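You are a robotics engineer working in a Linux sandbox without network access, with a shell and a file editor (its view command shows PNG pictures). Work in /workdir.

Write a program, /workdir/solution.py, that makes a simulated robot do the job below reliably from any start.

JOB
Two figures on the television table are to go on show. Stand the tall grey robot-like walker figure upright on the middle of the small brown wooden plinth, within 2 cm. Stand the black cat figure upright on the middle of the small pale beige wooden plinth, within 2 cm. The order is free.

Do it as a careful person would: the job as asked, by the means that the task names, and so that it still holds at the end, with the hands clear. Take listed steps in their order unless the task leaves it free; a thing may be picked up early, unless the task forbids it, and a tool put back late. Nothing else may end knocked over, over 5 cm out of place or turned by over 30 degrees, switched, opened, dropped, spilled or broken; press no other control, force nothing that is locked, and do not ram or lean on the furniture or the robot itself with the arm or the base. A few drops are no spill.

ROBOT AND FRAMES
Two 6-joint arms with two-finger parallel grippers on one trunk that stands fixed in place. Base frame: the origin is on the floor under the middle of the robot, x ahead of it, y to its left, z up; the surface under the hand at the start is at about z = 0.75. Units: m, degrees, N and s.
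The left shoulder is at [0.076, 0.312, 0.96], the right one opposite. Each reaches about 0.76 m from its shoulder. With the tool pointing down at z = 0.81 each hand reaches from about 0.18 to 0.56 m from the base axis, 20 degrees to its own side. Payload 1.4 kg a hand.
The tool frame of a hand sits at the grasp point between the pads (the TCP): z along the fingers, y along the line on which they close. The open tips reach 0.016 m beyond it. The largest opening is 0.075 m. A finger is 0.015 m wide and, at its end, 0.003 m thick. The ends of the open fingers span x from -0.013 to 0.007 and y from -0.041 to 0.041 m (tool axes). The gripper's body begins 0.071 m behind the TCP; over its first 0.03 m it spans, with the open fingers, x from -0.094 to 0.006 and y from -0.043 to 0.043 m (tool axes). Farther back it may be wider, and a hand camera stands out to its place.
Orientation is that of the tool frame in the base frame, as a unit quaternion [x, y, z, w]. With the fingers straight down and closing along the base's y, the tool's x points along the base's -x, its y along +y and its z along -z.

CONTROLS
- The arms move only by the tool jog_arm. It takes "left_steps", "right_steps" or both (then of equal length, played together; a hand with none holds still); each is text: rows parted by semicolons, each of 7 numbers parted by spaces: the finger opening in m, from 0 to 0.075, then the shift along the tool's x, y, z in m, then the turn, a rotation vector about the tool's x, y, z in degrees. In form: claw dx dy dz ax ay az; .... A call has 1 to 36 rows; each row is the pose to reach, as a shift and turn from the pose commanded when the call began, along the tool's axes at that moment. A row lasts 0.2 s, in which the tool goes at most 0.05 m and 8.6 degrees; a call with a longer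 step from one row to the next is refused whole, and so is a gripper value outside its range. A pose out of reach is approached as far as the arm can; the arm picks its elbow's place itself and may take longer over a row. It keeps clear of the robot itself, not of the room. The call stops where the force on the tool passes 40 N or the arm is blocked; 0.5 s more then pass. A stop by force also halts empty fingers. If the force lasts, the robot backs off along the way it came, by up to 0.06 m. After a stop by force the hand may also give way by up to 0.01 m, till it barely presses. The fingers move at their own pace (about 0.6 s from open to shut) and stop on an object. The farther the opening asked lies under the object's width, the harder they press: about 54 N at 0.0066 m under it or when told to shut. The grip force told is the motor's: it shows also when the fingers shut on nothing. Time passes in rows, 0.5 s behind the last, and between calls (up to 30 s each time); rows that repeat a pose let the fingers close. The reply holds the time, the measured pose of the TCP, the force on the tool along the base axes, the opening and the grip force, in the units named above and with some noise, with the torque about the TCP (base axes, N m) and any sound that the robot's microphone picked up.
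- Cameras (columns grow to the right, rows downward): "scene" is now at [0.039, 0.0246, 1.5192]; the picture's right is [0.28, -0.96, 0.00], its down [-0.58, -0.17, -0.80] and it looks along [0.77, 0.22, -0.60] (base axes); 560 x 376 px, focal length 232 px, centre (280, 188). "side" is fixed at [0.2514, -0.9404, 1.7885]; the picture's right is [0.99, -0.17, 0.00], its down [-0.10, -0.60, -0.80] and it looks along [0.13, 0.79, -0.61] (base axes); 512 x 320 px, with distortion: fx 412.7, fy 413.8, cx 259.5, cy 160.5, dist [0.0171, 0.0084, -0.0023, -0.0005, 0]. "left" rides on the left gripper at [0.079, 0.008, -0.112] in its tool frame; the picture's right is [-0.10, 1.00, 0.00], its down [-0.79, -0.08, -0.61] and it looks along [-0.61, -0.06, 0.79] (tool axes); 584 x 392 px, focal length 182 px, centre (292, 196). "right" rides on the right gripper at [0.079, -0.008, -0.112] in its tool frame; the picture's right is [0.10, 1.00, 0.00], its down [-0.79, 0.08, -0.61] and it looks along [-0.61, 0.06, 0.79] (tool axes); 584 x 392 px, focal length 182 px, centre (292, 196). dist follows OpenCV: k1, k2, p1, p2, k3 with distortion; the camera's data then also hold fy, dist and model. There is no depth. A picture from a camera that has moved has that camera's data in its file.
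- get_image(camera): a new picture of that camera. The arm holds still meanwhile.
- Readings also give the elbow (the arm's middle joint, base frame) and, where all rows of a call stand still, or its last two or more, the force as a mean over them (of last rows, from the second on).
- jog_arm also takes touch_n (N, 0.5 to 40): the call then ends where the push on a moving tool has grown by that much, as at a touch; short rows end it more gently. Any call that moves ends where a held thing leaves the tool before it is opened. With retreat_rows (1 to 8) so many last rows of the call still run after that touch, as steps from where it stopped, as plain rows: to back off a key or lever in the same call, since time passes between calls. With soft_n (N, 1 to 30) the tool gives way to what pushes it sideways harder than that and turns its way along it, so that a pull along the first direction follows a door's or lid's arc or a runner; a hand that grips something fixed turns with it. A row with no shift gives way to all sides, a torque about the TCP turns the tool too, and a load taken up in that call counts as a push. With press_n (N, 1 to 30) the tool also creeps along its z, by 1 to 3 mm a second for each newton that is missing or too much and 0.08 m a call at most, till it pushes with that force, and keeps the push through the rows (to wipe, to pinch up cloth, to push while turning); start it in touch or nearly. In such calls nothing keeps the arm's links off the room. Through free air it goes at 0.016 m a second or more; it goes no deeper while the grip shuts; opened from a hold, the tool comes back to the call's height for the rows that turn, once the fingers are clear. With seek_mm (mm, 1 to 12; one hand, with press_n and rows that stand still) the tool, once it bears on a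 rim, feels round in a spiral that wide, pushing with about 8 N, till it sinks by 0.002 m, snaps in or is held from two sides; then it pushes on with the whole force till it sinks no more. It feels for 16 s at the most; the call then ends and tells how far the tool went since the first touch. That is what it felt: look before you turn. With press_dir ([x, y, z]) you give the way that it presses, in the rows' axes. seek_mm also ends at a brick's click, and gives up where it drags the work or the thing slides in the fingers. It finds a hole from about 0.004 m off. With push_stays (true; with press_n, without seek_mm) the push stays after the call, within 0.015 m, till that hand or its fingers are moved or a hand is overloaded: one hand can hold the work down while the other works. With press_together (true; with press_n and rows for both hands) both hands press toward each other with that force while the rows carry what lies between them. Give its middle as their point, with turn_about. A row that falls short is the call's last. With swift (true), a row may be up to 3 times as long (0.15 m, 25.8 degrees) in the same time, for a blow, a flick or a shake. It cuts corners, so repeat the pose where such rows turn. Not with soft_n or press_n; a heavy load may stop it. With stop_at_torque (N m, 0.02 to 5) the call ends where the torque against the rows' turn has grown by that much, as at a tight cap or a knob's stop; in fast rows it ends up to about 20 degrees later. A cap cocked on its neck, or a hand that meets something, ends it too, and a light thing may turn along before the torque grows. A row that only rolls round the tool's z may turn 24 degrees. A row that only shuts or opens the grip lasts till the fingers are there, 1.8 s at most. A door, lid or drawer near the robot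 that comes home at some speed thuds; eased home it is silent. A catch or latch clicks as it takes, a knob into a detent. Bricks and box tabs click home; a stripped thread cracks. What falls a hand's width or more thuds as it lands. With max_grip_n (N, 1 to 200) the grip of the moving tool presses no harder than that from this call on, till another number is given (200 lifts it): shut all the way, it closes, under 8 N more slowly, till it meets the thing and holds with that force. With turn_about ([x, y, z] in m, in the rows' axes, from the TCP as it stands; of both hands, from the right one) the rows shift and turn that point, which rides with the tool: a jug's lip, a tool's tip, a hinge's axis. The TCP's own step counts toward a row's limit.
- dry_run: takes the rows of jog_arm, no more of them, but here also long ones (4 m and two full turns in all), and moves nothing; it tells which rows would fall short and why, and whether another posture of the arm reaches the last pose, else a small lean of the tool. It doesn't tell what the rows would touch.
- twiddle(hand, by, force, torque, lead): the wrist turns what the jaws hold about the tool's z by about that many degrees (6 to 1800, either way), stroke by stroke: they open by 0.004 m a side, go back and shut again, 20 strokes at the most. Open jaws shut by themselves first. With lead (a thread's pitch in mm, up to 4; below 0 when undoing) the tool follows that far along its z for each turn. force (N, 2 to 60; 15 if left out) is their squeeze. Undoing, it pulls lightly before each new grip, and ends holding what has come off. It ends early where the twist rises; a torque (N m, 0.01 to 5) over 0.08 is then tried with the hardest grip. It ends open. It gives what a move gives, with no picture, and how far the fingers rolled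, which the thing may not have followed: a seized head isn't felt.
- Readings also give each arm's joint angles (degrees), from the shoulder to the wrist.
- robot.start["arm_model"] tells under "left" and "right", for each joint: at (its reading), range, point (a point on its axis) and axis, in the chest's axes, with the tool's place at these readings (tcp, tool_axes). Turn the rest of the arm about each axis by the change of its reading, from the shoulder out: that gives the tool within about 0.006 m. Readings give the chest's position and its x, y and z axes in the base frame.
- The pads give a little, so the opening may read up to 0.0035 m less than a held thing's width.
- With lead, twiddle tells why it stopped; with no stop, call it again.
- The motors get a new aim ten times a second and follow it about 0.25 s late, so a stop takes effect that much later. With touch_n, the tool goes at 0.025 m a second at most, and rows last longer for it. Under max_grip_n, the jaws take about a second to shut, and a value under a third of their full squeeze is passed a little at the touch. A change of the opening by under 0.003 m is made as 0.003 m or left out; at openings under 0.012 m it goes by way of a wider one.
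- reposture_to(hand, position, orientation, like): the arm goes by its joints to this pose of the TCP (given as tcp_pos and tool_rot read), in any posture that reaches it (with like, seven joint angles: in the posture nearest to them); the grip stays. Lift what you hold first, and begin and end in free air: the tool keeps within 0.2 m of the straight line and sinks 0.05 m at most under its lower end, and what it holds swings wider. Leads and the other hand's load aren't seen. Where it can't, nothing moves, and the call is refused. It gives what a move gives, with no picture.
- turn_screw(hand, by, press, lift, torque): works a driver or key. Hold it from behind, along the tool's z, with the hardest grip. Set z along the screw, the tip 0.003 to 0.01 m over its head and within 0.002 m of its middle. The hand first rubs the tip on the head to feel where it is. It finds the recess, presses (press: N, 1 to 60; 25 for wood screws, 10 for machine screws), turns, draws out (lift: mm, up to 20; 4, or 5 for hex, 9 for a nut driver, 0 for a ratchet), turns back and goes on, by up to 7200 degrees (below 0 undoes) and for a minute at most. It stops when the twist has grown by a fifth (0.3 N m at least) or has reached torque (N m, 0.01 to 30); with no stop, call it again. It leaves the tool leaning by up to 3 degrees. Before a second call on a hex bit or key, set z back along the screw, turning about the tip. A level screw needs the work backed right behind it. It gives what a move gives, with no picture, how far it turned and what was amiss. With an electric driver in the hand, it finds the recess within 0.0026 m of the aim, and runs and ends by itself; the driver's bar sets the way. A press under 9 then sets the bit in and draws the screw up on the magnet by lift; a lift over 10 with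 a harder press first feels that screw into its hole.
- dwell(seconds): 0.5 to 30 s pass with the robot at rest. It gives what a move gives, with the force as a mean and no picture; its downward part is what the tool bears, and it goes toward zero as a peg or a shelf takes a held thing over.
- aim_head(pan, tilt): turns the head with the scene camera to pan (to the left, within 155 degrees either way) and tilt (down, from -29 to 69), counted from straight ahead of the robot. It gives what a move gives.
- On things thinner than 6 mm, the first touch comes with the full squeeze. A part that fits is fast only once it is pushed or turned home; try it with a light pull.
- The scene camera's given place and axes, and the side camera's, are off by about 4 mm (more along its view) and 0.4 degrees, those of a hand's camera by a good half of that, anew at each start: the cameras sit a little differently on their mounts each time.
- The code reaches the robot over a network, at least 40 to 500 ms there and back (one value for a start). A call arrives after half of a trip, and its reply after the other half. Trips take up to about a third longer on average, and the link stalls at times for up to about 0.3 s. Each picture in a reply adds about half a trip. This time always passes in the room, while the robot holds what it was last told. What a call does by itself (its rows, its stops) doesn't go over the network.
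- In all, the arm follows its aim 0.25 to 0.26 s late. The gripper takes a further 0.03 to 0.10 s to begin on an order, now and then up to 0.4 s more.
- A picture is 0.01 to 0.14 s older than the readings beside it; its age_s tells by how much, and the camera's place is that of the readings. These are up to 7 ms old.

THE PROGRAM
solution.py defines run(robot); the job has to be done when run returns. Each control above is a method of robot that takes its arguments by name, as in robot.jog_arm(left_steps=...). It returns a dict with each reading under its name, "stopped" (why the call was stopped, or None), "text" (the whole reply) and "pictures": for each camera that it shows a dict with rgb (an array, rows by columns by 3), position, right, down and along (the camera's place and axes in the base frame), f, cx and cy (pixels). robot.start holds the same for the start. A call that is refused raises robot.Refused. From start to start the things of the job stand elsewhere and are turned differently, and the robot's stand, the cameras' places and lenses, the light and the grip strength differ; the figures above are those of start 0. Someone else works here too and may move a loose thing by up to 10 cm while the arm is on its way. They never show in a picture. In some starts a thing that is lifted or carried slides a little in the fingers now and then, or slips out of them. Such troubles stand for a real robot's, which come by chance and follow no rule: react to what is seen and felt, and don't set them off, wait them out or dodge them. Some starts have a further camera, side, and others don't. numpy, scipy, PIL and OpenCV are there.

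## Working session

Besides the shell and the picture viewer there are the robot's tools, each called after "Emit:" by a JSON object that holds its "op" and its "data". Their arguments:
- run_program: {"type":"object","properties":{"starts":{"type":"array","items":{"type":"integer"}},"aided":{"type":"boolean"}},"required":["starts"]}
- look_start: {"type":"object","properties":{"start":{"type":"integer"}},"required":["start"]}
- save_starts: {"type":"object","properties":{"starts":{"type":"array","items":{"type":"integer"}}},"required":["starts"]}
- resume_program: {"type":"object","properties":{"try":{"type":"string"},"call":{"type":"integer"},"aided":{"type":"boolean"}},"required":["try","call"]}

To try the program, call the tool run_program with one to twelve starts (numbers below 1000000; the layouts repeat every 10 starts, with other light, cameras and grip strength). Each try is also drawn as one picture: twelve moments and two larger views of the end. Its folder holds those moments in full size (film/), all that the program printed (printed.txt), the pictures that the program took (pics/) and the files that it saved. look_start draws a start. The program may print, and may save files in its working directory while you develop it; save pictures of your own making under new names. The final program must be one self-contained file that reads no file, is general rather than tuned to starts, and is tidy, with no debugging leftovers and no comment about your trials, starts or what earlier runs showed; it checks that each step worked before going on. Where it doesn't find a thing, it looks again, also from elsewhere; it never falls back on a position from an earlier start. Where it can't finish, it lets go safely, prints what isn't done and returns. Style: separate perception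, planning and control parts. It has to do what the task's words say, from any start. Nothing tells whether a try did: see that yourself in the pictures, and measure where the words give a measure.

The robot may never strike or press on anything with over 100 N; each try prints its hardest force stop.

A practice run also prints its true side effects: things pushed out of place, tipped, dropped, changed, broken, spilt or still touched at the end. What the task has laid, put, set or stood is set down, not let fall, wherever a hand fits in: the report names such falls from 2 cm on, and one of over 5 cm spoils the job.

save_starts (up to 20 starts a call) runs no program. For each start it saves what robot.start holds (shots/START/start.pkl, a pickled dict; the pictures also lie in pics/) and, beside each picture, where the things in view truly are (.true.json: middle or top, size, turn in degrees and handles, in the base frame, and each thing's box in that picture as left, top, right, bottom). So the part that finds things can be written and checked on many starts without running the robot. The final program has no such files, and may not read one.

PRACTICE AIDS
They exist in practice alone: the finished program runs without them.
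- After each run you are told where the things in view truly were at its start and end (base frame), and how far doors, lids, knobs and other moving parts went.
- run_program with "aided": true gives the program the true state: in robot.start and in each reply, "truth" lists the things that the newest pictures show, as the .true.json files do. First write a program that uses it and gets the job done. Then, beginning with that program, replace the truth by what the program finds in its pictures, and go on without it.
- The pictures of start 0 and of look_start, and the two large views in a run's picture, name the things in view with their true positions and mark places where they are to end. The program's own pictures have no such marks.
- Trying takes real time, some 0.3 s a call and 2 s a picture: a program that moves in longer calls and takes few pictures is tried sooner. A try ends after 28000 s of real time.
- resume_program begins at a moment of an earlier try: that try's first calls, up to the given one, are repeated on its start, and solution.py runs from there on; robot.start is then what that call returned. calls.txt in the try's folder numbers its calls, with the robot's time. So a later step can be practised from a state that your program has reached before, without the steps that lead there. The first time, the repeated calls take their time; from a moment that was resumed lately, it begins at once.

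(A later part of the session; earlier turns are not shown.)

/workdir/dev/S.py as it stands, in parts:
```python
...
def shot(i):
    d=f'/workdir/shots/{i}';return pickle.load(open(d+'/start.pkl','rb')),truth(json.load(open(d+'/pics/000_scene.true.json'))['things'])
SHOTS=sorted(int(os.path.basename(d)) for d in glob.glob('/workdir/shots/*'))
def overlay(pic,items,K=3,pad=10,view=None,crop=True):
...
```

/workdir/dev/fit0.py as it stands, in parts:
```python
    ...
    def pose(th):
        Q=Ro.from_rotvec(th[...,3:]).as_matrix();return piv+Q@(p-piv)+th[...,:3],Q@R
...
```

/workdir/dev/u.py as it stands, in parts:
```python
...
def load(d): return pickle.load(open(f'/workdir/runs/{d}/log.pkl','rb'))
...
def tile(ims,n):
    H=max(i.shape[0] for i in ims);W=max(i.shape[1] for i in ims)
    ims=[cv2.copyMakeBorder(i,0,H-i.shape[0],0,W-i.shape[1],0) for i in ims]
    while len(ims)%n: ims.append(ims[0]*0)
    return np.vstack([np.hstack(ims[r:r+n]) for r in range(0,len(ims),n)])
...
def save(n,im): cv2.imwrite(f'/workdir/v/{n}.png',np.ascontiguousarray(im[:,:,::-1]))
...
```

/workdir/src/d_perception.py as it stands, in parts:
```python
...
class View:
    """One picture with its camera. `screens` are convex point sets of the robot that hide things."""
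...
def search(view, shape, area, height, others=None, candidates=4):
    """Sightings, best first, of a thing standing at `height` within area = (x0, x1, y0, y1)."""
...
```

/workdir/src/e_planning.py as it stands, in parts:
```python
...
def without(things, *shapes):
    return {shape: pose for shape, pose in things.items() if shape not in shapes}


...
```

```bash
cd /workdir; cat dev/lib.py dev/S.py dev/u.py dev/ev1.py dev/ev2.py dev/ex4.py dev/ex3.py; cat runs/008_start4/printed.txt | tail -60
```

```text
import numpy as np, pickle
from scipy.spatial.transform import Rotation as Ro
def tool_rot(az,pitch,roll=0):
    a,p=np.radians([az,pitch])
    z=np.array([np.cos(a)*np.cos(p),np.sin(a)*np.cos(p),-np.sin(p)])
    y=np.array([-np.sin(a),np.cos(a),0]);x=np.cross(y,z)
    return np.c_[x,y,z]@Ro.from_euler('z',roll,degrees=True).as_matrix()
LO=np.array([-148,-88,2,-88,2,-118.]);HI=np.array([173,118,175,88,178,118.])
def ik(hand,p,R):
    s=1 if hand=='left' else -1
    base=np.array([0.06,0.3*s,0.96])
    W=p-R@np.array([0.044,0,0.1663])
    d=W-base;a=np.arctan2(d[1],d[0])
    u=np.array([np.cos(a),np.sin(a),0]);n=np.array([-np.sin(a),np.cos(a),0])
    z=R[:,2];zr,zz,zn=z@u,z[2],z@n
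    ph=np.arctan2(-zz,zr)
    yaw=np.arcsin(np.clip(zn,-1,1))
    r=d@u-0.02-0.074*np.cos(ph);h=d[2]+0.074*np.sin(ph)
    L1,L2=0.264,np.hypot(0.245,0.06);D=np.hypot(r,h)
    if D>L1+L2:return None
    e1=np.arctan2(h,r)+np.arccos((L1**2+D**2-L2**2)/(2*L1*D))
    e2=np.arctan2(h-L1*np.sin(e1),r-L1*np.cos(e1))
    q2=np.pi/2-e1;fp=np.arctan2(0.06,0.245)-e2
    q3=fp-q2+np.pi/2;q4=ph-fp
    up=u*np.sin(ph)+np.array([0,0,np.cos(ph)])
    x0=-up;y0=np.cross(z,x0)
    roll=np.arctan2(R[:,0]@y0,R[:,0]@x0)
    return np.degrees([-s*a,q2,q3,q4,np.pi/2+s*yaw,-s*roll])
def fk(hand,q):
    s=1 if hand=='left' else -1
    E=lambda ax,d:Ro.from_euler(ax,d,degrees=True).as_matrix()
    R=E('z',-s*q[0]);p=np.array([0.06,0.3*s,0.96])+R@[0.02,0,0]
    R=R@E('y',q[1]);p=p+R@[0,0,0.264]
    R=R@E('y',q[2]-90);p=p+R@[0.245,0,0.06]
    R=R@E('y',q[3]);p=p+R@[0.074,0,0]
    R=R@E('z',s*(q[4]-90))@E('x',-s*q[5])@E('y',90)
    return p+R@[0.044,0,0.1663],R
class Dev:
    def __init__(s,robot):
        s.r=robot;s.st=dict(robot.start);s.log=[('start',robot.start,dict(robot.start))];s.gap={'left':.075,'right':.075}
    def rec(s,tag,r):
        s.st.update({k:v for k,v in r.items() if k!='pictures'});s.log.append((tag,r,{k:v for k,v in s.st.items() if k not in('pictures',)}))
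        for k in r:
            if 'reach' in k or 'sound' in k: print('   !',k,r[k])
        if r.get('stopped'):print('   stopped',r['stopped'])
        return r
    def pose(s,h): return np.array(s.st[h+'_tcp_pos']),Ro.from_quat(s.st[h+'_tool_rot']).as_matrix()
    def q(s,h): return np.delete(np.array(s.st[h+'_joint angles']),2)
    def rows(s,h,poses,gap=None,**kw):
        if gap is not None:s.gap[h]=gap
        for i in range(0,len(poses),36):
            p0,R0=s.pose(h)
            t=';'.join(f'{s.gap[h]:.4f} '+' '.join(f'{v:.5f}' for v in np.r_[R0.T@(p-p0),Ro.from_matrix(R0.T@R).as_rotvec(degrees=True)]) for p,R in poses[i:i+36])
            r=s.rec('jog',s.r.jog_arm(**{h+'_steps':t},**kw))
        return r
    def joint(s,h,p,R):
        q1=ik(h,np.array(p),R)
        if q1 is None or (q1<LO+1).any() or (q1>HI-1).any(): print('no ik',h,p,q1);return False
        q0=s.q(h)
        for n in range(1,100):
            P=[fk(h,q0+(q1-q0)*k/n) for k in range(n+1)]
            if all(np.linalg.norm(a[0]-b[0])<.035 and Ro.from_matrix(a[1].T@b[1]).magnitude()<.12 for a,b in zip(P,P[1:])):break
        s.rows(h,P[1:]);return True
    def line(s,h,p,R=None,step=.02,**kw):
        p0,R0=s.pose(h);R=R0 if R is None else R;p=np.array(p)
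        w=Ro.from_matrix(R0.T@R).as_rotvec()
        n=int(max(1,np.ceil(np.linalg.norm(p-p0)/step),np.ceil(np.linalg.norm(w)/.1)))
        return s.rows(h,[(p0+(p-p0)*k/n,R0@Ro.from_rotvec(w*k/n).as_matrix()) for k in range(1,n+1)],**kw)
    def img(s,c,tag=''): return s.rec('img '+c+' '+tag,s.r.get_image(camera=c))
    def head(s,pan,tilt): return s.rec('head',s.r.aim_head(pan=pan,tilt=tilt))
    def park(s,h):
        g=1 if h=='left' else -1
        p,R=s.pose(h)
        if p[2]<1.0:s.line(h,[p[0]-.03,p[1],1.02],step=.035)
        s.joint(h,[.27,.44*g,1.22],tool_rot(34*g,35))
    def save(s): pickle.dump(s.log,open('log.pkl','wb'))
    def things(s,name,T=None): return [t for t in (T or s.st['truth']) if t['name']==name and t.get('size',[0,0,0])[2]<.2]
import os,glob
os.environ['OMP_NUM_THREADS']=os.environ['OPENBLAS_NUM_THREADS']='1'
exec(compile(''.join(open(f).read() for f in sorted(glob.glob('/workdir/src/*.py'))),'/workdir/solution.py','exec'))
import pickle,json,time,sys
cv2.setNumThreads(1)
from u import tile,save,gam,load
def tpose(t):
    if 'figure' in t['name']:
        R=turn('z',t['yaw']-90);off=[0,-.0025,0] if 'cat' in t['name'] else [0,0,0]
        return frame(np.array(t['centre'])+R@off-[0,0,t['size'][2]/2],R)
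    return frame(np.array(t['centre'])-[0,0,t['size'][2]/2],turn('z',t['yaw']))
def truth(T):
    W={};pl=sorted([t for t in T if t['name']=='plinth'],key=lambda t:t['centre'][1])
    if len(pl)==2: W[BEIGE_PLINTH],W[BROWN_PLINTH]=tpose(pl[0]),tpose(pl[1])
    for t in T:
        if t['name']=='cat figure':W[CAT]=tpose(t)
        if t['name']=='walker figure' and t['size'][2]<.2:W[WALKER]=tpose(t)
    return W
def shot(i):
    d=f'/workdir/shots/{i}';return pickle.load(open(d+'/start.pkl','rb')),truth(json.load(open(d+'/pics/000_scene.true.json'))['things'])
SHOTS=sorted(int(os.path.basename(d)) for d in glob.glob('/workdir/shots/*'))
def overlay(pic,items,K=3,pad=10,view=None,crop=True):
    v=view or View(pic);im=cv2.resize(gam(pic['rgb'],.7),None,fx=K,fy=K,interpolation=cv2.INTER_CUBIC);U=[]
    for sh,po in items:
        t=v.template(sh,po,samples=1000)
        U.append(v.pixels(place(po,sh.hull)))
        if t is None: continue
        for u in ((v.pixels(place(po,t.points[t.layers<12]))+.5)*K).astype(int): im[u[1],u[0]]=(0,255,0)
    if crop:
        U=np.vstack(U);lo=np.maximum((U.min(0)-pad)*K,0).astype(int);hi=((U.max(0)+pad)*K).astype(int);im=im[lo[1]:hi[1],lo[0]:hi[0]]
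    return np.ascontiguousarray(im[::-1,::-1] if pic['down'][2]>0 else im)
import sys,pickle,numpy as np,cv2,glob
sys.path.insert(0,'/workdir/dev')
from lib import *
np.set_printoptions(precision=4,suppress=True,linewidth=170)
def load(d): return pickle.load(open(f'/workdir/runs/{d}/log.pkl','rb'))
def proj(c,P):
    d=np.asarray(P,float)-c['position'];z=d@c['along']
    return np.stack([c['cx']+c['f']*(d@c['right'])/z,c['cy']+c['f']*(d@c['down'])/z],-1)
def tile(ims,n):
    H=max(i.shape[0] for i in ims);W=max(i.shape[1] for i in ims)
    ims=[cv2.copyMakeBorder(i,0,H-i.shape[0],0,W-i.shape[1],0) for i in ims]
    while len(ims)%n: ims.append(ims[0]*0)
    return np.vstack([np.hstack(ims[r:r+n]) for r in range(0,len(ims),n)])
def gam(im,g=.6): return (255*(im/255.)**g).astype(np.uint8)
def save(n,im): cv2.imwrite(f'/workdir/v/{n}.png',np.ascontiguousarray(im[:,:,::-1]))
def rect(c,ctr,px=3000,w=.06,z0=-.02,z1=.18,grid=True):
    """picture warped on the vertical plane through ctr that faces the camera"""
    d=np.r_[(ctr-c['position'])[:2],0];d/=np.linalg.norm(d);e=np.array([d[1],-d[0],0])
    a=np.arange(-w,w,1/px);z=np.arange(z1,z0,-1/px)
    P=np.r_[ctr[:2],.955]+a[None,:,None]*e+z[:,None,None]*np.array([0,0,1.])
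    uv=proj(c,P).astype(np.float32)
    im=gam(cv2.remap(c['rgb'],uv[...,0],uv[...,1],cv2.INTER_CUBIC))
    if grid:
        for zz in np.arange(0,z1,.02):
            y=int((z1-zz)*px);cv2.line(im,(0,y),(12,y),(0,255,0));cv2.putText(im,f'{zz*1000:.0f}',(14,y+4),0,.35,(0,255,0))
            for aa in np.arange(-.04,.041,.02): cv2.circle(im,(int((aa+w)*px),y),1,(0,255,0),-1)
    return im
from S import *
from multiprocessing import Pool
def one(i):
    s,W=shot(i);v=View(s['pictures']['scene']);out={};t0=time.time();known={}
    for sh in(CAT,WALKER,BEIGE_PLINTH,BROWN_PLINTH):
        f=search(v,sh,(.3,.8,-.4,.55),TABLE_Z,known)
        good=[x for x in f if apart(x.pose,W[sh])<.03];bad=[x for x in f if apart(x.pose,W[sh])>=.03]
        g=good[0] if good else None
        if g: known[sh]=g.pose
        e=(g.pose[:2,3]-W[sh][:2,3])*1000 if g else [np.nan]*2
        dy=(heading(g.pose[:3,0])-heading(W[sh][:3,0])+sh.symmetry/2)%sh.symmetry-sh.symmetry/2 if g else np.nan
        out[sh.name]=[g.score if g else 0,bad[0].score if bad else 0,*e,dy]
    return out,time.time()-t0
if __name__=='__main__':
    with Pool(2) as p:R=p.map(one,SHOTS[:int(sys.argv[1])])
    np.set_printoptions(precision=2);print('time',np.mean([r[1] for r in R]))
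    com=np.nanmean([[r[0][k][2:4] for k in r[0]] for r in R],1)
    for k in R[0][0]:
        a=np.array([r[0][k] for r in R]);pc=lambda v:np.nanpercentile(v,[0,10,50,90,100])
        print(k,'true',pc(a[:,0]),'false',pc(a[:,1]),'margin',(a[:,0]-a[:,1]).min().round(2),'worst',[SHOTS[j] for j in np.argsort(a[:,0]-a[:,1])[:4]])
        print('   err mean',np.nanmean(a[:,2:4],0),'sd',np.nanstd(a[:,2:4],0),'rel sd',np.nanstd(a[:,2:4]-com,0),'yaw',pc(abs(a[:,4])),[SHOTS[j] for j in np.flatnonzero(abs(a[:,4])>25)])
from S import *
np.set_printoptions(precision=3,suppress=True)
rng=np.random.default_rng(0)
for h in SIDE:
    for k in range(200):
        q=rng.uniform([-60,-40,30,-60,30,-80],[60,60,140,60,150,80]);r=inverse(h,forward(h,q))
        if r is None or abs(r-q).max()>1e-6: print('ik',q,r)
for i in range(10):
    s,W=shot(i);v=View(s['pictures']['scene']);dy=W[BROWN_PLINTH][1,3]-.2
    for sh,ar in((LOUDSPEAKER,(.55,.95,-.45,.45)),(CARD,(.3,.8,-.4,.55))):
        f=search(v,sh,ar,TABLE_Z,W);print('  ',sh.name,[(round(x.score,2),(x.pose[:2,3]-[0,dy]).round(3).tolist(),round(heading(x.pose[:3,0]))) for x in f[:4]])
    W[LOUDSPEAKER]=frame([.775,-.125+dy,TABLE_Z],turn('z',6));W[CARD]=frame([.525,.33+dy,TABLE_Z],turn('z',55))
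    t0=time.time();todo=[CAT,WALKER]
    while todo:
        g=plan_next(todo,W,v.eye)
        if not g: print('none');break
        f=g.figure;c=plan_carry(f,g.hand,np.linalg.inv(g.pose)@W[f],lifted(g.hand,W[f]),W,v.eye)
        print(i,f.name,g.hand,'cost %.2f grip %.2f carry %.2f'%(g.cost,[x.cost for x in plan_grips(f,W) if np.allclose(x.pose,g.pose)][0],c.cost),'az',round(heading(g.pose[:3,2])-heading(W[f][:3,3]-shoulder(g.hand))),'pitch',round(np.degrees(np.arcsin(-g.pose[2,2]))),inverse(g.hand,g.pose).round(),'via',c.stops[0][:2,3],'%.1fs'%(time.time()-t0))
        W[f]=on_plinth(f,W);todo.remove(f)
def run(robot):
    np.set_printoptions(precision=1,suppress=True,linewidth=200)
    d=Dev(robot)
    d.park('left');h='left'
    out=[]
    def send(qs,tag):
        nonlocal qc
        p0,R0=fk(h,qc)
        t=';'.join('0.075 '+' '.join(f'{v:.6f}' for v in np.r_[R0.T@(p-p0),Ro.from_matrix(R0.T@R).as_rotvec(degrees=True)]) for p,R in [fk(h,q) for q in qs])
        d.rec('jog',robot.jog_arm(left_steps=t));qc=np.array(qs[-1]);note(tag)
    def note(tag):
        qm=ik(h,*d.pose(h))
        out.append((tag,qc.copy(),d.q(h),qm,d.st[h+'_ft_force'],d.st['time_s']))
    for p,az,pitch in(([.66,.17,1.21],-12,0),([.42,.2,1.2],-15,10)):
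        R=tool_rot(az,pitch)
        d.joint(h,np.array(p)-[.03,0,0],R)
        d.rec('go',robot.reposture_to(hand=h,position=p,orientation=list(Ro.from_matrix(R).as_quat())))
        qc=ik(h,np.array(p),R);q0=qc.copy();note('rep')
        d.rec('dw',robot.dwell(seconds=2));note('dwell')
        v=np.array([1,-1,-1,-1,1,1.])
        for a in (1,2,3,4,5,4,3,2,1,0,-1,0,1,2):
            send([q0+v*a],f'step{a}')
        d.rec('dw',robot.dwell(seconds=3));note('dwell')
        send([q0+v*a for a in (3,4,5,6,7,8)],'run8')
        send([qc]*3,'hold')
        send([q0+v*a for a in (7,6,5,4,3,2,1,0)],'run0')
        send([qc]*3,'hold')
        d.rec('dw',robot.dwell(seconds=3));note('dwell')
    pickle.dump(out,open('out.pkl','wb'))
def run(robot):
    d=Dev(robot)
    d.park('left');d.park('right')
    d.head(5,45);d.img('scene','park')
    def show(h,tag,name):
        t=d.things(name);t=t[0] if t else {}
        print(tag,d.st[h+'_tcp_pos'],'F',d.st[h+'_ft_force'],'gap',d.st[h+'_finger_gap'],d.st[h+'_gripper_force'],t.get('centre'),t.get('tilt'),t.get('yaw'))
    pl=sorted([np.array(t['centre']) for t in d.things('plinth')],key=lambda c:c[1])
    for name,h,s,goal,gz,fo,lo,pitch in(('cat figure','right',-1,pl[0],.103,.007,-.0025,25),('walker figure','left',1,pl[1],.170,0,0,6)):
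        t=d.things(name)[0];a=np.radians(t['yaw']-90);f=np.array([np.cos(a),np.sin(a),0]);l=np.array([-f[1],f[0],0])
        b=np.r_[t['centre'][:2],.955]+lo*l
        g=b+fo*f+[0,0,gz]
        az=np.degrees(np.arctan2(g[1]-.3*s,g[0]-.06));R=tool_rot(az,pitch);hz=np.r_[R[:2,2],0]/np.cos(np.radians(pitch))
        g=g+R[:,2]*.004
        d.joint(h,g-hz*.12+[0,0,.07],R)
        d.line(h,g-hz*.10+[0,0,.01],R);d.img(h,name+' far')
        d.line(h,g-hz*.05,R);d.line(h,g-hz*.05,R);d.img(h,name+' near');d.img('scene',name+' near');show(h,'near',name)
        d.line(h,g,R,step=.01);d.img(h,name+' at');show(h,'at',name)
        P=d.pose(h);d.rows(h,[P]*3,gap=0);d.img(h,name+' shut');d.img('scene',name+' shut');show(h,'shut',name)
        p,R=d.pose(h);off=R.T@(b-p)
        d.rec('dwell',robot.dwell(seconds=1));show(h,'dwell',name)
        d.line(h,p+[0,0,.04],R,step=.008);d.img(h,name+' up');d.img('scene',name+' up');show(h,'up',name)
        d.rec('dwell',robot.dwell(seconds=1));show(h,'dwell',name)
        az2=np.degrees(np.arctan2(goal[1]-.3*s,goal[0]-.06));R2=Ro.from_euler('z',az2-az,degrees=True).as_matrix()@R
        p2=np.r_[goal[:2],.977]-R2@off
        d.line(h,p2+[0,0,.018],R2,step=.015);d.img(h,name+' hover');d.img('scene',name+' hover');show(h,'hover',name)
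        t=d.things(name)[0];a=np.radians(t['yaw']-90);f=np.array([np.cos(a),np.sin(a),0]);l=np.array([-f[1],f[0],0])
        b=np.array(t['centre'])+lo*l
        p=d.pose(h)[0]+np.r_[(goal-b)[:2],0];d.line(h,p,R2,step=.01);d.img('scene',name+' hover2');show(h,'hover2',name)
        for k in range(9):
            d.rec('jog',robot.jog_arm(**{h+'_steps':';'.join(['0 '+' '.join(f'{v:.5f}' for v in R2.T@[0,0,-.003])+' 0 0 0']*3)}));show(h,'down',name);print('    ',d.st[h+'_ft_torque'],[t['foot_top_z'] for t in d.things(name)])
        d.img(h,name+' down');d.img('scene',name+' down');show(h,'down',name)
        P=d.pose(h);d.rows(h,[P]*3,gap=.075);d.img('scene',name+' open');show(h,'open',name)
        hz=np.r_[R2[:2,2],0]/np.cos(np.radians(pitch))
        d.line(h,P[0]-hz*.07,step=.015);d.img(h,name+' back');d.line(h,P[0]-hz*.09+[0,0,.1],step=.03)
        if s==1:
            c=np.r_[goal[:2],1.15]
            for hh,az,pi in(('left',-15,25),('left',-55,25),('left',-85,25)):
                R=tool_rot(az,pi)
                if d.joint(hh,c-R[:,2]*.11,R):d.img(hh,name+' view')
        d.park(h);d.img('scene',name+' end');show(h,'end',name)
    d.save()
near [0.4529, -0.0997, 1.0566] F [-2.5, -1.0, -0.4] gap 0.0751 0.0 [0.488, -0.085, 1.032] 0 147.0
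at [0.4983, -0.0777, 1.0596] F [-4.6, -1.9, -2.4] gap 0.0751 0.0 [0.488, -0.085, 1.032] 0 147.0
shut [0.499, -0.0777, 1.0611] F [-2.0, -1.5, -0.5] gap 0.0481 59.9 [0.487, -0.083, 1.032] 0 148.0
dwell [0.499, -0.0777, 1.0611] F [-2.0, -0.4, 0.8] gap 0.0481 59.8 [0.487, -0.083, 1.032] 0 148.0
up [0.4946, -0.0807, 1.0831] F [-5.5, -2.2, -6.7] gap 0.0481 60.4 [0.481, -0.086, 1.054] 3 148.0
dwell [0.4946, -0.0806, 1.0833] F [-4.0, -1.5, -4.4] gap 0.0481 60.1 [0.481, -0.086, 1.054] 3 148.0
hover [0.4412, 0.0201, 1.099] F [-3.4, -3.9, -4.6] gap 0.0481 59.8 [0.43, 0.013, 1.068] 1 161.0
hover2 [0.4423, 0.0236, 1.1023] F [-3.4, -4.9, -4.3] gap 0.0481 59.9 [0.432, 0.017, 1.071] 1 161.0
down [0.4424, 0.0249, 1.1029] F [0.5, -1.2, 1.1] gap 0.0481 60.1 [0.433, 0.018, 1.072] 1 161.0
     [0.04, 0.05, 0.06] [[0.994, 1.15]]
down [0.4419, 0.0253, 1.0981] F [1.7, 0.8, 0.3] gap 0.0481 60.0 [0.432, 0.018, 1.067] 1 161.0
     [0.0, 0.08, 0.04] [[0.989, 1.145]]
down [0.4421, 0.0253, 1.0944] F [1.1, -0.9, 0.0] gap 0.0481 60.1 [0.432, 0.018, 1.063] 1 162.0
     [-0.02, 0.04, 0.06] [[0.985, 1.141]]
down [0.4423, 0.0256, 1.0934] F [1.5, -0.3, 0.3] gap 0.0481 59.6 [0.433, 0.019, 1.062] 1 162.0
     [-0.01, 0.07, -0.02] [[0.984, 1.14]]
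down [0.4415, 0.0258, 1.089] F [1.0, -0.4, 0.8] gap 0.0481 60.0 [0.432, 0.019, 1.058] 1 162.0
     [-0.01, 0.08, 0.05] [[0.98, 1.136]]
down [0.4419, 0.0263, 1.0874] F [-0.2, -0.4, -0.2] gap 0.0481 59.7 [0.432, 0.019, 1.056] 1 162.0
     [-0.01, 0.09, 0.03] [[0.978, 1.134]]
down [0.4427, 0.0273, 1.0858] F [0.1, 0.6, 0.6] gap 0.0481 60.4 [0.433, 0.02, 1.055] 1 162.0
     [-0.05, 0.14, 0.04] [[0.977, 1.132]]
down [0.4442, 0.0283, 1.0858] F [1.4, 1.1, 1.7] gap 0.0481 60.0 [0.435, 0.022, 1.055] 2 162.0
     [-0.09, 0.17, 0.07] [[0.976, 1.133]]
down [0.4449, 0.0289, 1.0862] F [1.0, 1.1, 2.2] gap 0.0481 59.8 [0.436, 0.023, 1.055] 2 162.0
     [-0.09, 0.18, 0.03] [[0.976, 1.134]]
down [0.4449, 0.0289, 1.0862] F [1.0, 1.1, 2.2] gap 0.0481 59.8 [0.436, 0.023, 1.055] 2 162.0
open [0.4451, 0.0285, 1.0859] F [0.2, 0.6, 0.2] gap 0.0751 0.1 [0.438, 0.023, 1.054] 0 161.0
end [0.2731, -0.4394, 1.2223] F [0.6, -0.4, 1.4] gap 0.0751 0.0 [0.438, 0.023, 1.054] 0 161.0
near [0.6478, 0.0618, 1.1234] F [1.6, 0.2, -0.3] gap 0.0751 0.0 [0.69, 0.045, 1.049] 0 -100.0
at [0.6931, 0.0415, 1.1265] F [-10.5, 5.7, -4.9] gap 0.0751 0.0 [0.69, 0.045, 1.049] 0 -100.0
shut [0.6946, 0.041, 1.1274] F [2.7, -0.2, 1.8] gap 0.0333 60.1 [0.69, 0.043, 1.049] 1 -100.0
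dwell [0.6946, 0.041, 1.1274] F [3.4, -2.0, 3.4] gap 0.0333 59.6 [0.69, 0.043, 1.049] 0 -100.0
up [0.6944, 0.0407, 1.1307] F [-12.7, 5.7, -8.8] gap 0.0333 59.3 [0.684, 0.046, 1.052] 5 -100.0
dwell [0.6943, 0.0407, 1.1308] F [-9.9, 3.8, -7.8] gap 0.0333 59.6 [0.683, 0.046, 1.052] 5 -100.0
hover [0.426, 0.1957, 1.1482] F [4.1, -0.2, -2.1] gap 0.0333 59.5 [0.42, 0.198, 1.071] 0 -94.0
hover2 [0.4243, 0.1969, 1.1453] F [3.3, -1.5, 0.8] gap 0.0333 59.5 [0.419, 0.199, 1.068] 0 -94.0
down [0.4246, 0.1984, 1.141] F [2.4, -1.6, -1.0] gap 0.0333 59.4 [0.419, 0.2, 1.064] 0 -94.0
     [0.02, 0.03, 0.03] [[0.969, 1.158]]
down [0.4247, 0.199, 1.1375] F [1.3, -1.3, 0.1] gap 0.0333 59.6 [0.418, 0.201, 1.06] 1 -94.0
     [0.01, 0.02, 0.03] [[0.966, 1.155]]
down [0.4243, 0.1991, 1.134] F [3.4, -2.0, -1.0] gap 0.0333 60.1 [0.418, 0.201, 1.057] 1 -94.0
     [0.04, 0.04, 0.03] [[0.962, 1.152]]
down [0.424, 0.1996, 1.1306] F [3.4, -1.7, 0.6] gap 0.0333 59.0 [0.418, 0.202, 1.054] 1 -94.0
     [0.01, 0.05, 0.02] [[0.959, 1.148]]
down [0.4243, 0.2007, 1.1273] F [2.8, -1.0, -0.5] gap 0.0333 59.2 [0.418, 0.203, 1.05] 1 -94.0
     [-0.01, 0.03, 0.07] [[0.956, 1.145]]
down [0.4248, 0.1997, 1.1267] F [0.9, 0.1, -0.4] gap 0.0333 59.6 [0.419, 0.202, 1.05] 0 -94.0
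     [-0.01, 0.02, 0.06] [[0.955, 1.144]]
down [0.4251, 0.1993, 1.1264] F [2.8, 0.4, 0.5] gap 0.0333 59.4 [0.42, 0.202, 1.049] 0 -94.0
     [0.0, 0.14, 0.03] [[0.955, 1.144]]
down [0.4259, 0.1989, 1.1269] F [1.9, -1.2, 0.7] gap 0.0333 59.0 [0.422, 0.202, 1.05] 1 -94.0
     [0.04, 0.18, 0.02] [[0.955, 1.145]]
down [0.4264, 0.1987, 1.127] F [1.9, -0.6, 0.3] gap 0.0333 59.1 [0.422, 0.201, 1.05] 1 -94.0
     [0.05, 0.19, -0.02] [[0.955, 1.145]]
down [0.4264, 0.1987, 1.127] F [1.9, -0.6, 0.3] gap 0.0333 59.1 [0.422, 0.201, 1.05] 1 -94.0
open [0.428, 0.199, 1.1388] F [0.7, -0.5, -0.3] gap 0.0751 0.0 [0.424, 0.201, 1.049] 0 -94.0
no ik left [0.41131111 0.29931449 1.19648801] None
end [0.2706, 0.4405, 1.2185] F [0.0, -0.7, 0.2] gap 0.0751 0.1 [0.424, 0.201, 1.049] 0 -94.0
```

View /workdir/start0/pics/000_scene.png

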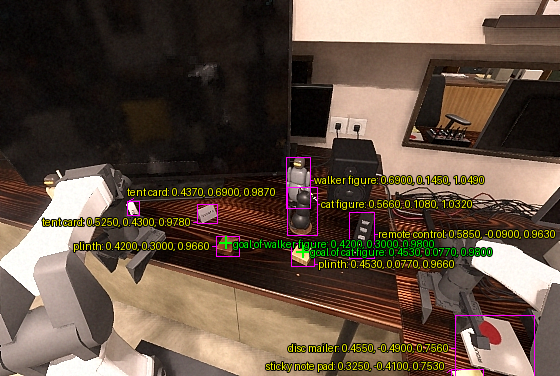

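```bash
cd /workdir; ls runs/009_start4 runs/010_start4; cat > dev/t2.py <<'E'
import pickle,numpy as np
np.set_printoptions(precision=2,suppress=True,linewidth=200)
for r in ('009_start4','010_start4'):
    try: o=pickle.load(open(f'runs/{r}/out.pkl','rb'))
    except Exception as e: print(r,e);continue
    print(r)
    for x in o: print('%-7s'%x[0],x[1],'err',x[3]-x[1],np.array(x[4]),x[5])
E
python3 dev/t2.py; cat runs/008_start4/calls.txt | head -30
```

```text
runs/009_start4:
calls.txt
film
film.png
pics
printed.txt
solution.py

runs/010_start4:
calls.txt
film
film.png
out.pkl
pics
printed.txt
solution.py
009_start4 [Errno 2] No such file or directory: 'runs/009_start4/out.pkl'
010_start4
rep     [12.31 23.89 67.82 -1.72 90.31 -0.  ] err [ 0.27 -0.85  1.04 -0.8   0.25 -0.4 ] [-11.    1.7  -5.4] 7.3
dwell   [12.31 23.89 67.82 -1.72 90.31 -0.  ] err [ 0.22 -0.81  0.97 -0.85  0.21 -0.4 ] [-5.6  0.1 -2.9] 9.9
step1   [13.31 22.89 66.82 -2.72 91.31  1.  ] err [-0.43  0.18  0.86  0.42 -0.44 -0.37] [ 2.3 -0.2 -0.5] 10.8
step2   [14.31 21.89 65.82 -3.72 92.31  2.  ] err [-0.09  0.8   0.52  0.33 -0.3  -0.41] [-1.9  1.5 -3.8] 11.7
step3   [15.31 20.89 64.82 -4.72 93.31  3.  ] err [-0.22  1.    0.39  0.49 -0.58 -0.19] [-3.   1.8 -5.2] 12.6
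step4   [16.31 19.89 63.82 -5.72 94.31  4.  ] err [-0.16  0.54  0.74  0.5  -0.55 -0.22] [ 0.6  1.4 -4.2] 13.4
step5   [17.31 18.89 62.82 -6.72 95.31  5.  ] err [-0.25  0.45  0.87  0.43 -0.49 -0.48] [-3.7  2.8 -5.5] 14.3
step4   [16.31 19.89 63.82 -5.72 94.31  4.  ] err [ 0.4  -0.51  0.24 -0.42  0.36  0.27] [ 7.2 -2.8  5.4] 15.2
step3   [15.31 20.89 64.82 -4.72 93.31  3.  ] err [ 0.3  -1.24  0.01 -0.57  0.53  0.24] [-1.5  0.2  0.8] 16.1
step2   [14.31 21.89 65.82 -3.72 92.31  2.  ] err [ 0.16 -1.3   0.77 -0.59  0.26  0.2 ] [ 2.3 -1.6  4.4] 16.9
step1   [13.31 22.89 66.82 -2.72 91.31  1.  ] err [ 0.32 -1.23  0.9  -0.4   0.67  0.28] [-8.6  2.6 -4.7] 17.8
step0   [12.31 23.89 67.82 -1.72 90.31  0.  ] err [ 0.17 -0.92  0.46 -0.56  0.07  0.45] [ 2.3 -0.9  2.4] 18.7
step-1  [11.31 24.89 68.82 -0.72 89.31 -1.  ] err [ 0.32 -1.03  0.2  -0.39  0.64  0.37] [ 1.3 -0.9  2.8] 19.5
step0   [12.31 23.89 67.82 -1.72 90.31  0.  ] err [-0.14 -0.13  0.76  0.36  0.01 -0.22] [ 0.7 -0.3 -1.5] 20.4
step1   [13.31 22.89 66.82 -2.72 91.31  1.  ] err [ 0.02  0.34  1.27  0.09 -0.07 -0.27] [ 6.7 -1.8  3.2] 21.4
step2   [14.31 21.89 65.82 -3.72 92.31  2.  ] err [-0.07  0.15  1.82 -0.18 -0.35 -0.15] [ 0.4  0.1 -2.4] 22.2
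dwell   [14.31 21.89 65.82 -3.72 92.31  2.  ] err [-0.06  0.09  1.72 -0.34 -0.34 -0.2 ] [ 0.8  0.3 -1.8] 25.9
run8    [20.31 15.89 59.82 -9.72 98.31  8.  ] err [-0.15 -0.08  2.02 -0.34 -0.45 -0.38] [-5.7  2.5 -6.4] 27.8
hold    [20.31 15.89 59.82 -9.72 98.31  8.  ] err [-0.1  -0.15  2.05 -0.46 -0.4  -0.44] [ 0.5  0.6 -3.4] 29.1
run0    [12.31 23.89 67.82 -1.72 90.31  0.  ] err [ 0.34 -0.81 -0.43 -0.19  0.42  0.4 ] [-1.9 -0.5 -0.4] 31.3
hold    [12.31 23.89 67.82 -1.72 90.31  0.  ] err [ 0.35 -0.82 -0.34 -0.27  0.59  0.4 ] [0.3 0.7 0.2] 32.6
dwell   [12.31 23.89 67.82 -1.72 90.31  0.  ] err [ 0.34 -0.82 -0.38 -0.14  0.48  0.33] [-0.7  0.7  0.7] 36.3
rep     [ 15.9  -25.2  108.98  16.22  90.89   0.16] err [-0.06 -0.21  0.55  0.62 -0.08 -0.03] [-2.3 -0.8 -3.5] 39.7
dwell   [ 15.9  -25.2  108.98  16.22  90.89   0.16] err [-0.09 -0.2   0.5   0.67 -0.11 -0.03] [-2.3 -0.7 -3.4] 42.3
step1   [ 16.9  -26.2  107.98  15.22  91.89   1.16] err [-0.46  0.27  0.94  0.3  -0.84 -0.34] [-0.5  1.3 -2.6] 43.2
step2   [ 17.9  -27.2  106.98  14.22  92.89   2.16] err [-0.03 -0.04  1.05  0.15 -0.32 -0.17] [-1.   0.8 -4.6] 44.1
step3   [ 18.9  -28.2  105.98  13.22  93.89   3.16] err [-0.49  0.32  0.48  0.58 -0.66 -0.58] [ 1.   0.5 -0.9] 45.0
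step4   [ 19.9  -29.2  104.98  12.22  94.89   4.16] err [-0.59  0.41  0.2   0.51 -0.92 -0.16] [ 1.1 -0.6  0.5] 45.9
step5   [ 20.9  -30.2  103.98  11.22  95.89   5.16] err [-0.83  0.25  0.32  0.53 -0.96 -0.28] [-0.7  1.2 -3.1] 46.8
step4   [ 19.9  -29.2  104.98  12.22  94.89   4.16] err [-0.31 -0.26 -0.27 -0.12 -0.4   0.11] [-1.4 -0.5 -2. ] 47.6
step3   [ 18.9  -28.2  105.98  13.22  93.89   3.16] err [-0.03 -0.33  0.13 -0.84  0.02  0.27] [-0.5 -2.1  3. ] 48.5
step2   [ 17.9  -27.2  106.98  14.22  92.89   2.16] err [ 0.32 -0.25  0.01 -0.77  0.64  0.21] [ 1.2 -1.7  3.6] 49.4
step1   [ 16.9  -26.2  107.98  15.22  91.89   1.16] err [ 0.39 -0.14 -0.15 -0.75  0.44  0.44] [ 0.7 -1.   2.5] 50.3
step0   [ 15.9  -25.2  108.98  16.22  90.89   0.16] err [ 0.13  0.09 -0.43 -0.78  0.09  0.35] [ 0.9 -2.   0.3] 51.1
step-1  [ 14.9  -24.2  109.98  17.22  89.89  -0.84] err [ 0.02 -0.18 -0.15 -0.79 -0.02  0.17] [ 0.3 -1.2  2.4] 52.0
step0   [ 15.9  -25.2  108.98  16.22  90.89   0.16] err [-0.56  0.43  0.76  0.22 -0.64 -0.32] [2.9 0.7 1.7] 52.9
step1   [ 16.9  -26.2  107.98  15.22  91.89   1.16] err [-0.4   0.3   0.53  0.18 -0.19 -0.29] [-2.2 -0.6 -5.7] 53.9
step2   [ 17.9  -27.2  106.98  14.22  92.89   2.16] err [-0.83  0.71  0.    0.48 -0.95 -0.39] [ 0.6  1.5 -3.3] 54.8
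dwell   [ 17.9  -27.2  106.98  14.22  92.89   2.16] err [-0.79  0.64  0.07  0.31 -0.91 -0.41] [ 0.2  1.2 -1.7] 58.4
run8    [ 23.9  -33.2  100.98   8.22  98.89   8.16] err [-0.28 -0.1   0.82  0.62 -0.42 -0.42] [-0.8  2.9 -4.8] 60.3
hold    [ 23.9  -33.2  100.98   8.22  98.89   8.16] err [-0.27 -0.02  0.51  0.67 -0.39 -0.31] [-0.2  1.3 -2.5] 61.5
run0    [ 15.9  -25.2  108.98  16.22  90.89   0.16] err [-0.04 -0.52 -0.27 -0.28  0.09  0.51] [ 0.8 -1.6  3. ] 63.8
hold    [ 15.9  -25.2  108.98  16.22  90.89   0.16] err [ 0.09 -0.48 -0.31 -0.2   0.38  0.55] [ 0.  -1.   1.2] 65.1
dwell   [ 15.9  -25.2  108.98  16.22  90.89   0.16] err [-0.   -0.42 -0.34 -0.13  0.21  0.47] [ 0.1 -0.4  1.3] 68.7
1 2.6 s jog_arm
2 4.1 s jog_arm
3 6.8 s jog_arm
4 8.1 s aim_head
5 8.2 s get_image
6 11.4 s jog_arm
7 12.8 s jog_arm
8 13.0 s get_image
9 14.4 s jog_arm
10 15.2 s jog_arm
11 15.4 s get_image
12 15.7 s get_image
13 17.4 s jog_arm
14 17.6 s get_image
15 19.6 s jog_arm
16 19.7 s get_image
17 19.9 s get_image
18 21.9 s dwell
19 23.7 s jog_arm
20 23.9 s get_image
21 24.1 s get_image
22 25.9 s dwell
23 28.3 s jog_arm
24 28.5 s get_image
25 28.8 s get_image
26 29.7 s jog_arm
27 29.9 s get_image
28 31.2 s jog_arm
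29 32.5 s jog_arm
30 33.8 s jog_arm
```

```bash
cd /workdir; python3 - <<'E'
import sys;sys.path.insert(0,'dev')
from u import *
L=load('008_start4')
for t,r,s in L[:12]:
    print(t,[k for k in r])
print(L[3][1]['text'])
print(L[20][1]['text'])
for t,r,s in L:
    if 'truth' in r and 'img' in t: print(t, r['truth'][:2]); break
print({k:v for k,v in L[0][1]['pictures']['scene'].items() if k!='rgb'})
print({k:v for k,v in L[0][1]['pictures']['side'].items() if k!='rgb'})
E
```

```text
start ['stopped', 'text', 'time_s', 'left_tcp_pos', 'left_tool_rot', 'left_ft_force', 'left_ft_torque', 'left_finger_gap', 'left_gripper_force', 'left_joint angles', 'left_elbow', 'right_tcp_pos', 'right_tool_rot', 'right_ft_force', 'right_ft_torque', 'right_finger_gap', 'right_gripper_force', 'right_joint angles', 'right_elbow', 'chest position', 'chest axes', 'head pan, tilt', 'truth', 'pictures', 'arm_model']
jog ['stopped', 'text', 'time_s', 'left_tcp_pos', 'left_tool_rot', 'left_ft_force', 'left_ft_torque', 'left_finger_gap', 'left_gripper_force', 'left_joint angles', 'left_elbow', 'right_tcp_pos', 'right_tool_rot', 'right_ft_force', 'right_ft_torque', 'right_finger_gap', 'right_gripper_force', 'right_joint angles', 'right_elbow', "left joints allow a turn about the tool's z of", 'chest position', 'chest axes', 'head pan, tilt', 'truth', 'pictures']
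jog ['stopped', 'text', 'time_s', 'left_tcp_pos', 'left_tool_rot', 'left_ft_force', 'left_ft_torque', 'left_finger_gap', 'left_gripper_force', 'left_joint angles', 'left_elbow', 'right_tcp_pos', 'right_tool_rot', 'right_ft_force', 'right_ft_torque', 'right_finger_gap', 'right_gripper_force', 'right_joint angles', 'right_elbow', "right joints allow a turn about the tool's z of", 'chest position', 'chest axes', 'head pan, tilt', 'truth', 'pictures']
jog ['stopped', 'text', 'time_s', 'left_tcp_pos', 'left_tool_rot', 'left_ft_force', 'left_ft_torque', 'left_finger_gap', 'left_gripper_force', 'left_joint angles', 'left_elbow', 'right_tcp_pos', 'right_tool_rot', 'right_ft_force', 'right_ft_torque', 'right_finger_gap', 'right_gripper_force', 'right_joint angles', 'right_elbow', "right joints allow a turn about the tool's z of", 'chest position', 'chest axes', 'head pan, tilt', 'truth', 'pictures']
head ['stopped', 'text', 'time_s', 'left_tcp_pos', 'left_tool_rot', 'left_ft_force', 'left_ft_torque', 'left_finger_gap', 'left_gripper_force', 'left_joint angles', 'left_elbow', 'right_tcp_pos', 'right_tool_rot', 'right_ft_force', 'right_ft_torque', 'right_finger_gap', 'right_gripper_force', 'right_joint angles', 'right_elbow', 'chest position', 'chest axes', 'head pan, tilt', 'truth', 'pictures']
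img scene park ['stopped', 'text', 'taken', 'truth', 'pictures']
jog ['stopped', 'text', 'time_s', 'left_tcp_pos', 'left_tool_rot', 'left_ft_force', 'left_ft_torque', 'left_finger_gap', 'left_gripper_force', 'left_joint angles', 'left_elbow', 'right_tcp_pos', 'right_tool_rot', 'right_ft_force', 'right_ft_torque', 'right_finger_gap', 'right_gripper_force', 'right_joint angles', 'right_elbow', "right joints allow a turn about the tool's z of", 'chest position', 'chest axes', 'head pan, tilt', 'truth', 'pictures']
jog ['stopped', 'text', 'time_s', 'left_tcp_pos', 'left_tool_rot', 'left_ft_force', 'left_ft_torque', 'left_finger_gap', 'left_gripper_force', 'left_joint angles', 'left_elbow', 'right_tcp_pos', 'right_tool_rot', 'right_ft_force', 'right_ft_torque', 'right_finger_gap', 'right_gripper_force', 'right_joint angles', 'right_elbow', "right joints allow a turn about the tool's z of", 'chest position', 'chest axes', 'head pan, tilt', 'truth', 'pictures']
img right cat figure far ['stopped', 'text', 'taken', 'truth', 'pictures']
jog ['stopped', 'text', 'time_s', 'left_tcp_pos', 'left_tool_rot', 'left_ft_force', 'left_ft_torque', 'left_finger_gap', 'left_gripper_force', 'left_joint angles', 'left_elbow', 'right_tcp_pos', 'right_tool_rot', 'right_ft_force', 'right_ft_torque', 'right_finger_gap', 'right_gripper_force', 'right_joint angles', 'right_elbow', "right joints allow a turn about the tool's z of", 'chest position', 'chest axes', 'head pan, tilt', 'truth', 'pictures']
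jog ['stopped', 'text', 'time_s', 'left_tcp_pos', 'left_tool_rot', 'left_ft_force', 'left_ft_torque', 'left_finger_gap', 'left_gripper_force', 'left_joint angles', 'left_elbow', 'right_tcp_pos', 'right_tool_rot', 'right_ft_force', 'right_ft_torque', 'right_finger_gap', 'right_gripper_force', 'right_joint angles', 'right_elbow', "right joints allow a turn about the tool's z of", 'chest position', 'chest axes', 'head pan, tilt', 'truth', 'pictures']
img right cat figure near ['stopped', 'text', 'taken', 'truth', 'pictures']
time_s: 6.8
left_tcp_pos: [0.2705, 0.4374, 1.2152]
left_tool_rot: [-0.26, 0.853, 0.134, 0.433]
left_ft_force: [-0.8, 1.0, -2.6]
left_ft_torque: [-0.02, 0.07, -0.02]
left_finger_gap: 0.0751
left_gripper_force: 0.1
left_joint angles: [-32.4, -23.1, 0.0, 78.2, 71.0, 91.3, 0.7]
left_elbow: [-0.0109, 0.255, 1.2029]
right_tcp_pos: [0.2655, -0.4413, 1.2188]
right_tool_rot: [0.26, 0.846, -0.138, 0.444]
right_ft_force: [0.5, 2.8, -2.4]
right_ft_torque: [-0.05, 0.0, -0.05]
right_finger_gap: 0.0751
right_gripper_force: 0.0
right_joint angles: [-34.5, -24.2, 0.0, 78.8, 70.0, 89.9, -0.3]
right_elbow: [-0.013, -0.2499, 1.2009]
right joints allow a turn about the tool's z of: [130.0, -120.0]
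chest position: [-0.0, 0.0, 0.9598]
chest axes: [[1.0, 0.0, 0.0], [0.0, 1.0, 0.0], [0.0, 0.0, 1.0]]
head pan, tilt: [7.6, 35.3]
taken
img scene park [{'name': 'walker figure', 'centre': [0.69, 0.045, 1.049], 'size': [0.091, 0.08, 0.188], 'yaw': -100.0, 'tilt': 0, 'foot_top_z': [0.955, 1.143]}, {'name': 'plinth', 'centre': [0.42, 0.2, 0.966], 'size': [0.05, 0.05, 0.022], 'yaw': 0.0, 'tilt': 0, 'foot_top_z': [0.955, 0.977]}]
{'position': array([0.0421, 0.0118, 1.5227]), 'right': array([ 0.1326, -0.9912,  0.    ]), 'down': array([-0.5723, -0.0765, -0.8165]), 'along': array([ 0.8093,  0.1082, -0.5774]), 'f': 230.9, 'cx': 280.0, 'cy': 188.0, 'age_s': 0.086}
{'position': array([ 0.0286, -1.0017,  1.7599]), 'right': array([ 0.9415, -0.337 ,  0.    ]), 'down': array([-0.1967, -0.5495, -0.812 ]), 'along': array([ 0.2736,  0.7645, -0.5837]), 'f': 417.8, 'cx': 259.5, 'cy': 160.5, 'fy': 418.9, 'dist': array([ 0.0171,  0.0084, -0.0023, -0.0005,  0.    ]), 'model': 'radial', 'age_s': 0.084}
```

```bash
cd /workdir; cat > dev/t2.py <<'E'
from S import *
from collections import Counter
c=Counter()
for i in SHOTS:
    s,W=shot(i)
    for k,p in s['pictures'].items(): c[(k,p['rgb'].shape,p.get('model'),'dist' in p)]+=1
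    if i<12 or i>500000: print(i,{k:(round(p['f']),p['cx'],p['cy']) for k,p in s['pictures'].items()},s['head pan, tilt'])
print(c)
E
cd dev; python3 t2.py; python3 ev1.py 80
```

```text
0 {'scene': (232, 280.0, 188.0), 'right': (182, 292.0, 196.0), 'left': (182, 292.0, 196.0), 'side': (413, 259.5, 160.5)} [16.1, 37.2]
1 {'scene': (228, 280.0, 188.0), 'right': (182, 292.0, 196.0), 'left': (182, 292.0, 196.0), 'side': (428, 259.5, 160.5)} [-11.5, 52.8]
2 {'scene': (267, 280.0, 188.0), 'right': (182, 292.0, 196.0), 'left': (182, 292.0, 196.0), 'side': (305, 259.5, 160.5)} [5.2, 46.7]
3 {'scene': (251, 280.0, 188.0), 'right': (182, 292.0, 196.0), 'left': (182, 292.0, 196.0), 'side': (295, 259.5, 160.5)} [22.1, 51.4]
4 {'scene': (231, 280.0, 188.0), 'right': (182, 292.0, 196.0), 'left': (182, 292.0, 196.0), 'side': (418, 259.5, 160.5)} [7.6, 35.3]
5 {'scene': (216, 280.0, 188.0), 'right': (182, 292.0, 196.0), 'left': (182, 292.0, 196.0), 'side': (286, 259.5, 160.5)} [4.2, 41.9]
6 {'scene': (260, 280.0, 188.0), 'right': (182, 292.0, 196.0), 'left': (182, 292.0, 196.0), 'side': (428, 259.5, 160.5)} [-3.6, 46.5]
7 {'scene': (214, 280.0, 188.0), 'right': (182, 292.0, 196.0), 'left': (182, 292.0, 196.0), 'side': (428, 259.5, 160.5)} [6.9, 45.9]
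8 {'scene': (210, 280.0, 188.0), 'right': (182, 292.0, 196.0), 'left': (182, 292.0, 196.0), 'side': (428, 259.5, 160.5)} [-21.5, 41.0]
9 {'scene': (238, 280.0, 188.0), 'right': (182, 292.0, 196.0), 'left': (182, 292.0, 196.0), 'side': (428, 259.5, 160.5)} [-6.4, 52.3]
10 {'scene': (264, 280.0, 188.0), 'right': (182, 292.0, 196.0), 'left': (182, 292.0, 196.0), 'side': (309, 259.5, 160.5)} [10.5, 46.8]
11 {'scene': (238, 280.0, 188.0), 'right': (182, 292.0, 196.0), 'left': (182, 292.0, 196.0), 'side': (344, 259.5, 160.5)} [5.4, 52.1]
500060 {'scene': (283, 280.0, 188.0), 'right': (182, 292.0, 196.0), 'left': (182, 292.0, 196.0), 'side': (428, 259.5, 160.5)} [15.0, 45.1]
500061 {'scene': (234, 280.0, 188.0), 'right': (182, 292.0, 196.0), 'left': (182, 292.0, 196.0), 'side': (428, 259.5, 160.5)} [9.0, 53.5]
500062 {'scene': (251, 280.0, 188.0), 'right': (182, 292.0, 196.0), 'left': (182, 292.0, 196.0), 'side': (428, 259.5, 160.5)} [-1.8, 51.6]
500063 {'scene': (228, 280.0, 188.0), 'right': (182, 292.0, 196.0), 'left': (182, 292.0, 196.0), 'side': (428, 259.5, 160.5)} [19.5, 49.9]
500064 {'scene': (245, 280.0, 188.0), 'right': (182, 292.0, 196.0), 'left': (182, 292.0, 196.0), 'side': (295, 259.5, 160.5)} [14.4, 44.7]
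500065 {'scene': (257, 280.0, 188.0), 'right': (182, 292.0, 196.0), 'left': (182, 292.0, 196.0), 'side': (428, 259.5, 160.5)} [24.8, 50.1]
500066 {'scene': (271, 280.0, 188.0), 'right': (182, 292.0, 196.0), 'left': (182, 292.0, 196.0), 'side': (428, 259.5, 160.5)} [-1.3, 50.4]
500067 {'scene': (225, 280.0, 188.0), 'right': (182, 292.0, 196.0), 'left': (182, 292.0, 196.0), 'side': (343, 259.5, 160.5)} [10.2, 42.6]
500068 {'scene': (232, 280.0, 188.0), 'right': (182, 292.0, 196.0), 'left': (182, 292.0, 196.0), 'side': (342, 259.5, 160.5)} [-3.6, 51.8]
500069 {'scene': (267, 280.0, 188.0), 'right': (182, 292.0, 196.0), 'left': (182, 292.0, 196.0), 'side': (428, 259.5, 160.5)} [11.6, 46.0]
Counter({('scene', (376, 560, 3), None, False): 80, ('right', (392, 584, 3), None, False): 80, ('left', (392, 584, 3), None, False): 80, ('side', (320, 512, 3), 'radial', True): 80})
time 2.881175023317337
cat true [1.31 1.4  1.67 1.88 2.  ] false [0.57 0.66 0.8  0.9  1.16] margin 0.38 worst [9, 52, 32, 37]
   err mean [ 0.29 -0.36] sd [6.18 4.4 ] rel sd [0.85 0.85] yaw [ 0.1   0.66  3.04  7.48 25.17] [5]
walker true [1.69 1.89 2.06 2.16 2.25] false [0.   0.43 0.75 0.94 1.28] margin 0.64 worst [6, 26, 28, 76]
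   err mean [-2.14  0.43] sd [8.21 4.47] rel sd [3.02 0.83] yaw [  0.01   0.35   2.63 174.41 179.7 ] [5, 10, 12, 26, 28, 30, 32, 44, 55, 75, 500060, 500064, 500069]
beige plinth true [2.49 2.78 3.   3.1  3.2 ] false [0.47 0.49 0.53 0.59 1.25] margin 1.69 worst [45, 49, 35, 16]
   err mean [-0.1   0.35] sd [5.64 4.26] rel sd [1.34 0.76] yaw [0.   0.12 0.58 1.62 2.74] []
brown plinth true [2.01 2.09 2.29 2.48 2.59] false [0.39 0.54 1.11 1.38 2.26] margin -0.16 worst [54, 24, 44, 23]
   err mean [0.9  1.13] sd [5.52 4.68] rel sd [1.8  1.31] yaw [0.06 0.1  0.45 1.35 2.94] []
```

```bash
cd /workdir/dev; cat > t2.py <<'E'
from S import *
ims=[]
for i in (54,24,44,23):
    s,W=shot(i);p=s['pictures']['scene'];v=View(p)
    f=search(v,BROWN_PLINTH,(.3,.8,-.4,.55),TABLE_Z,without(W,BROWN_PLINTH))
    print(i,[(round(x.score,2),round(x.shown,2),x.pose[:2,3].round(3).tolist()) for x in f],{k.name:W[k][:2,3].round(3).tolist() for k in W})
    ims.append(overlay(p,[(BROWN_PLINTH,x.pose) for x in f[:4]],K=2,pad=30))
save('a',tile(ims,2))
E
python3 t2.py
```

```text
54 [(2.09, np.float64(1.0), [0.425, 0.21]), (0.77, np.float64(0.48), [0.436, 0.023]), (0.61, np.float64(1.0), [0.438, 0.075]), (0.55, np.float64(0.72), [0.423, -0.031])] {'beige plinth': [0.433, 0.015], 'brown plinth': [0.42, 0.2], 'walker': [0.69, 0.045], 'cat': [0.49, -0.086]}
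24 [(2.29, np.float64(1.0), [0.412, 0.202]), (0.71, np.float64(0.76), [0.424, 0.016]), (0.51, np.float64(0.83), [0.411, -0.036]), (0.47, np.float64(1.0), [0.52, 0.332])] {'beige plinth': [0.433, 0.015], 'brown plinth': [0.42, 0.2], 'walker': [0.69, 0.045], 'cat': [0.49, -0.086]}
44 [(2.09, np.float64(1.0), [0.426, 0.203]), (1.46, np.float64(1.0), [0.414, -0.308]), (0.88, np.float64(0.28), [0.441, 0.016]), (0.49, np.float64(1.0), [0.537, 0.336])] {'beige plinth': [0.433, 0.015], 'brown plinth': [0.42, 0.2], 'walker': [0.69, 0.045], 'cat': [0.49, -0.086]}
23 [(2.28, np.float64(1.0), [0.42, 0.251]), (1.58, np.float64(1.0), [0.771, -0.199]), (0.73, np.float64(0.8), [0.42, 0.01])] {'beige plinth': [0.419, 0.063], 'brown plinth': [0.42, 0.25], 'walker': [0.69, 0.095], 'cat': [0.536, 0.024]}
```

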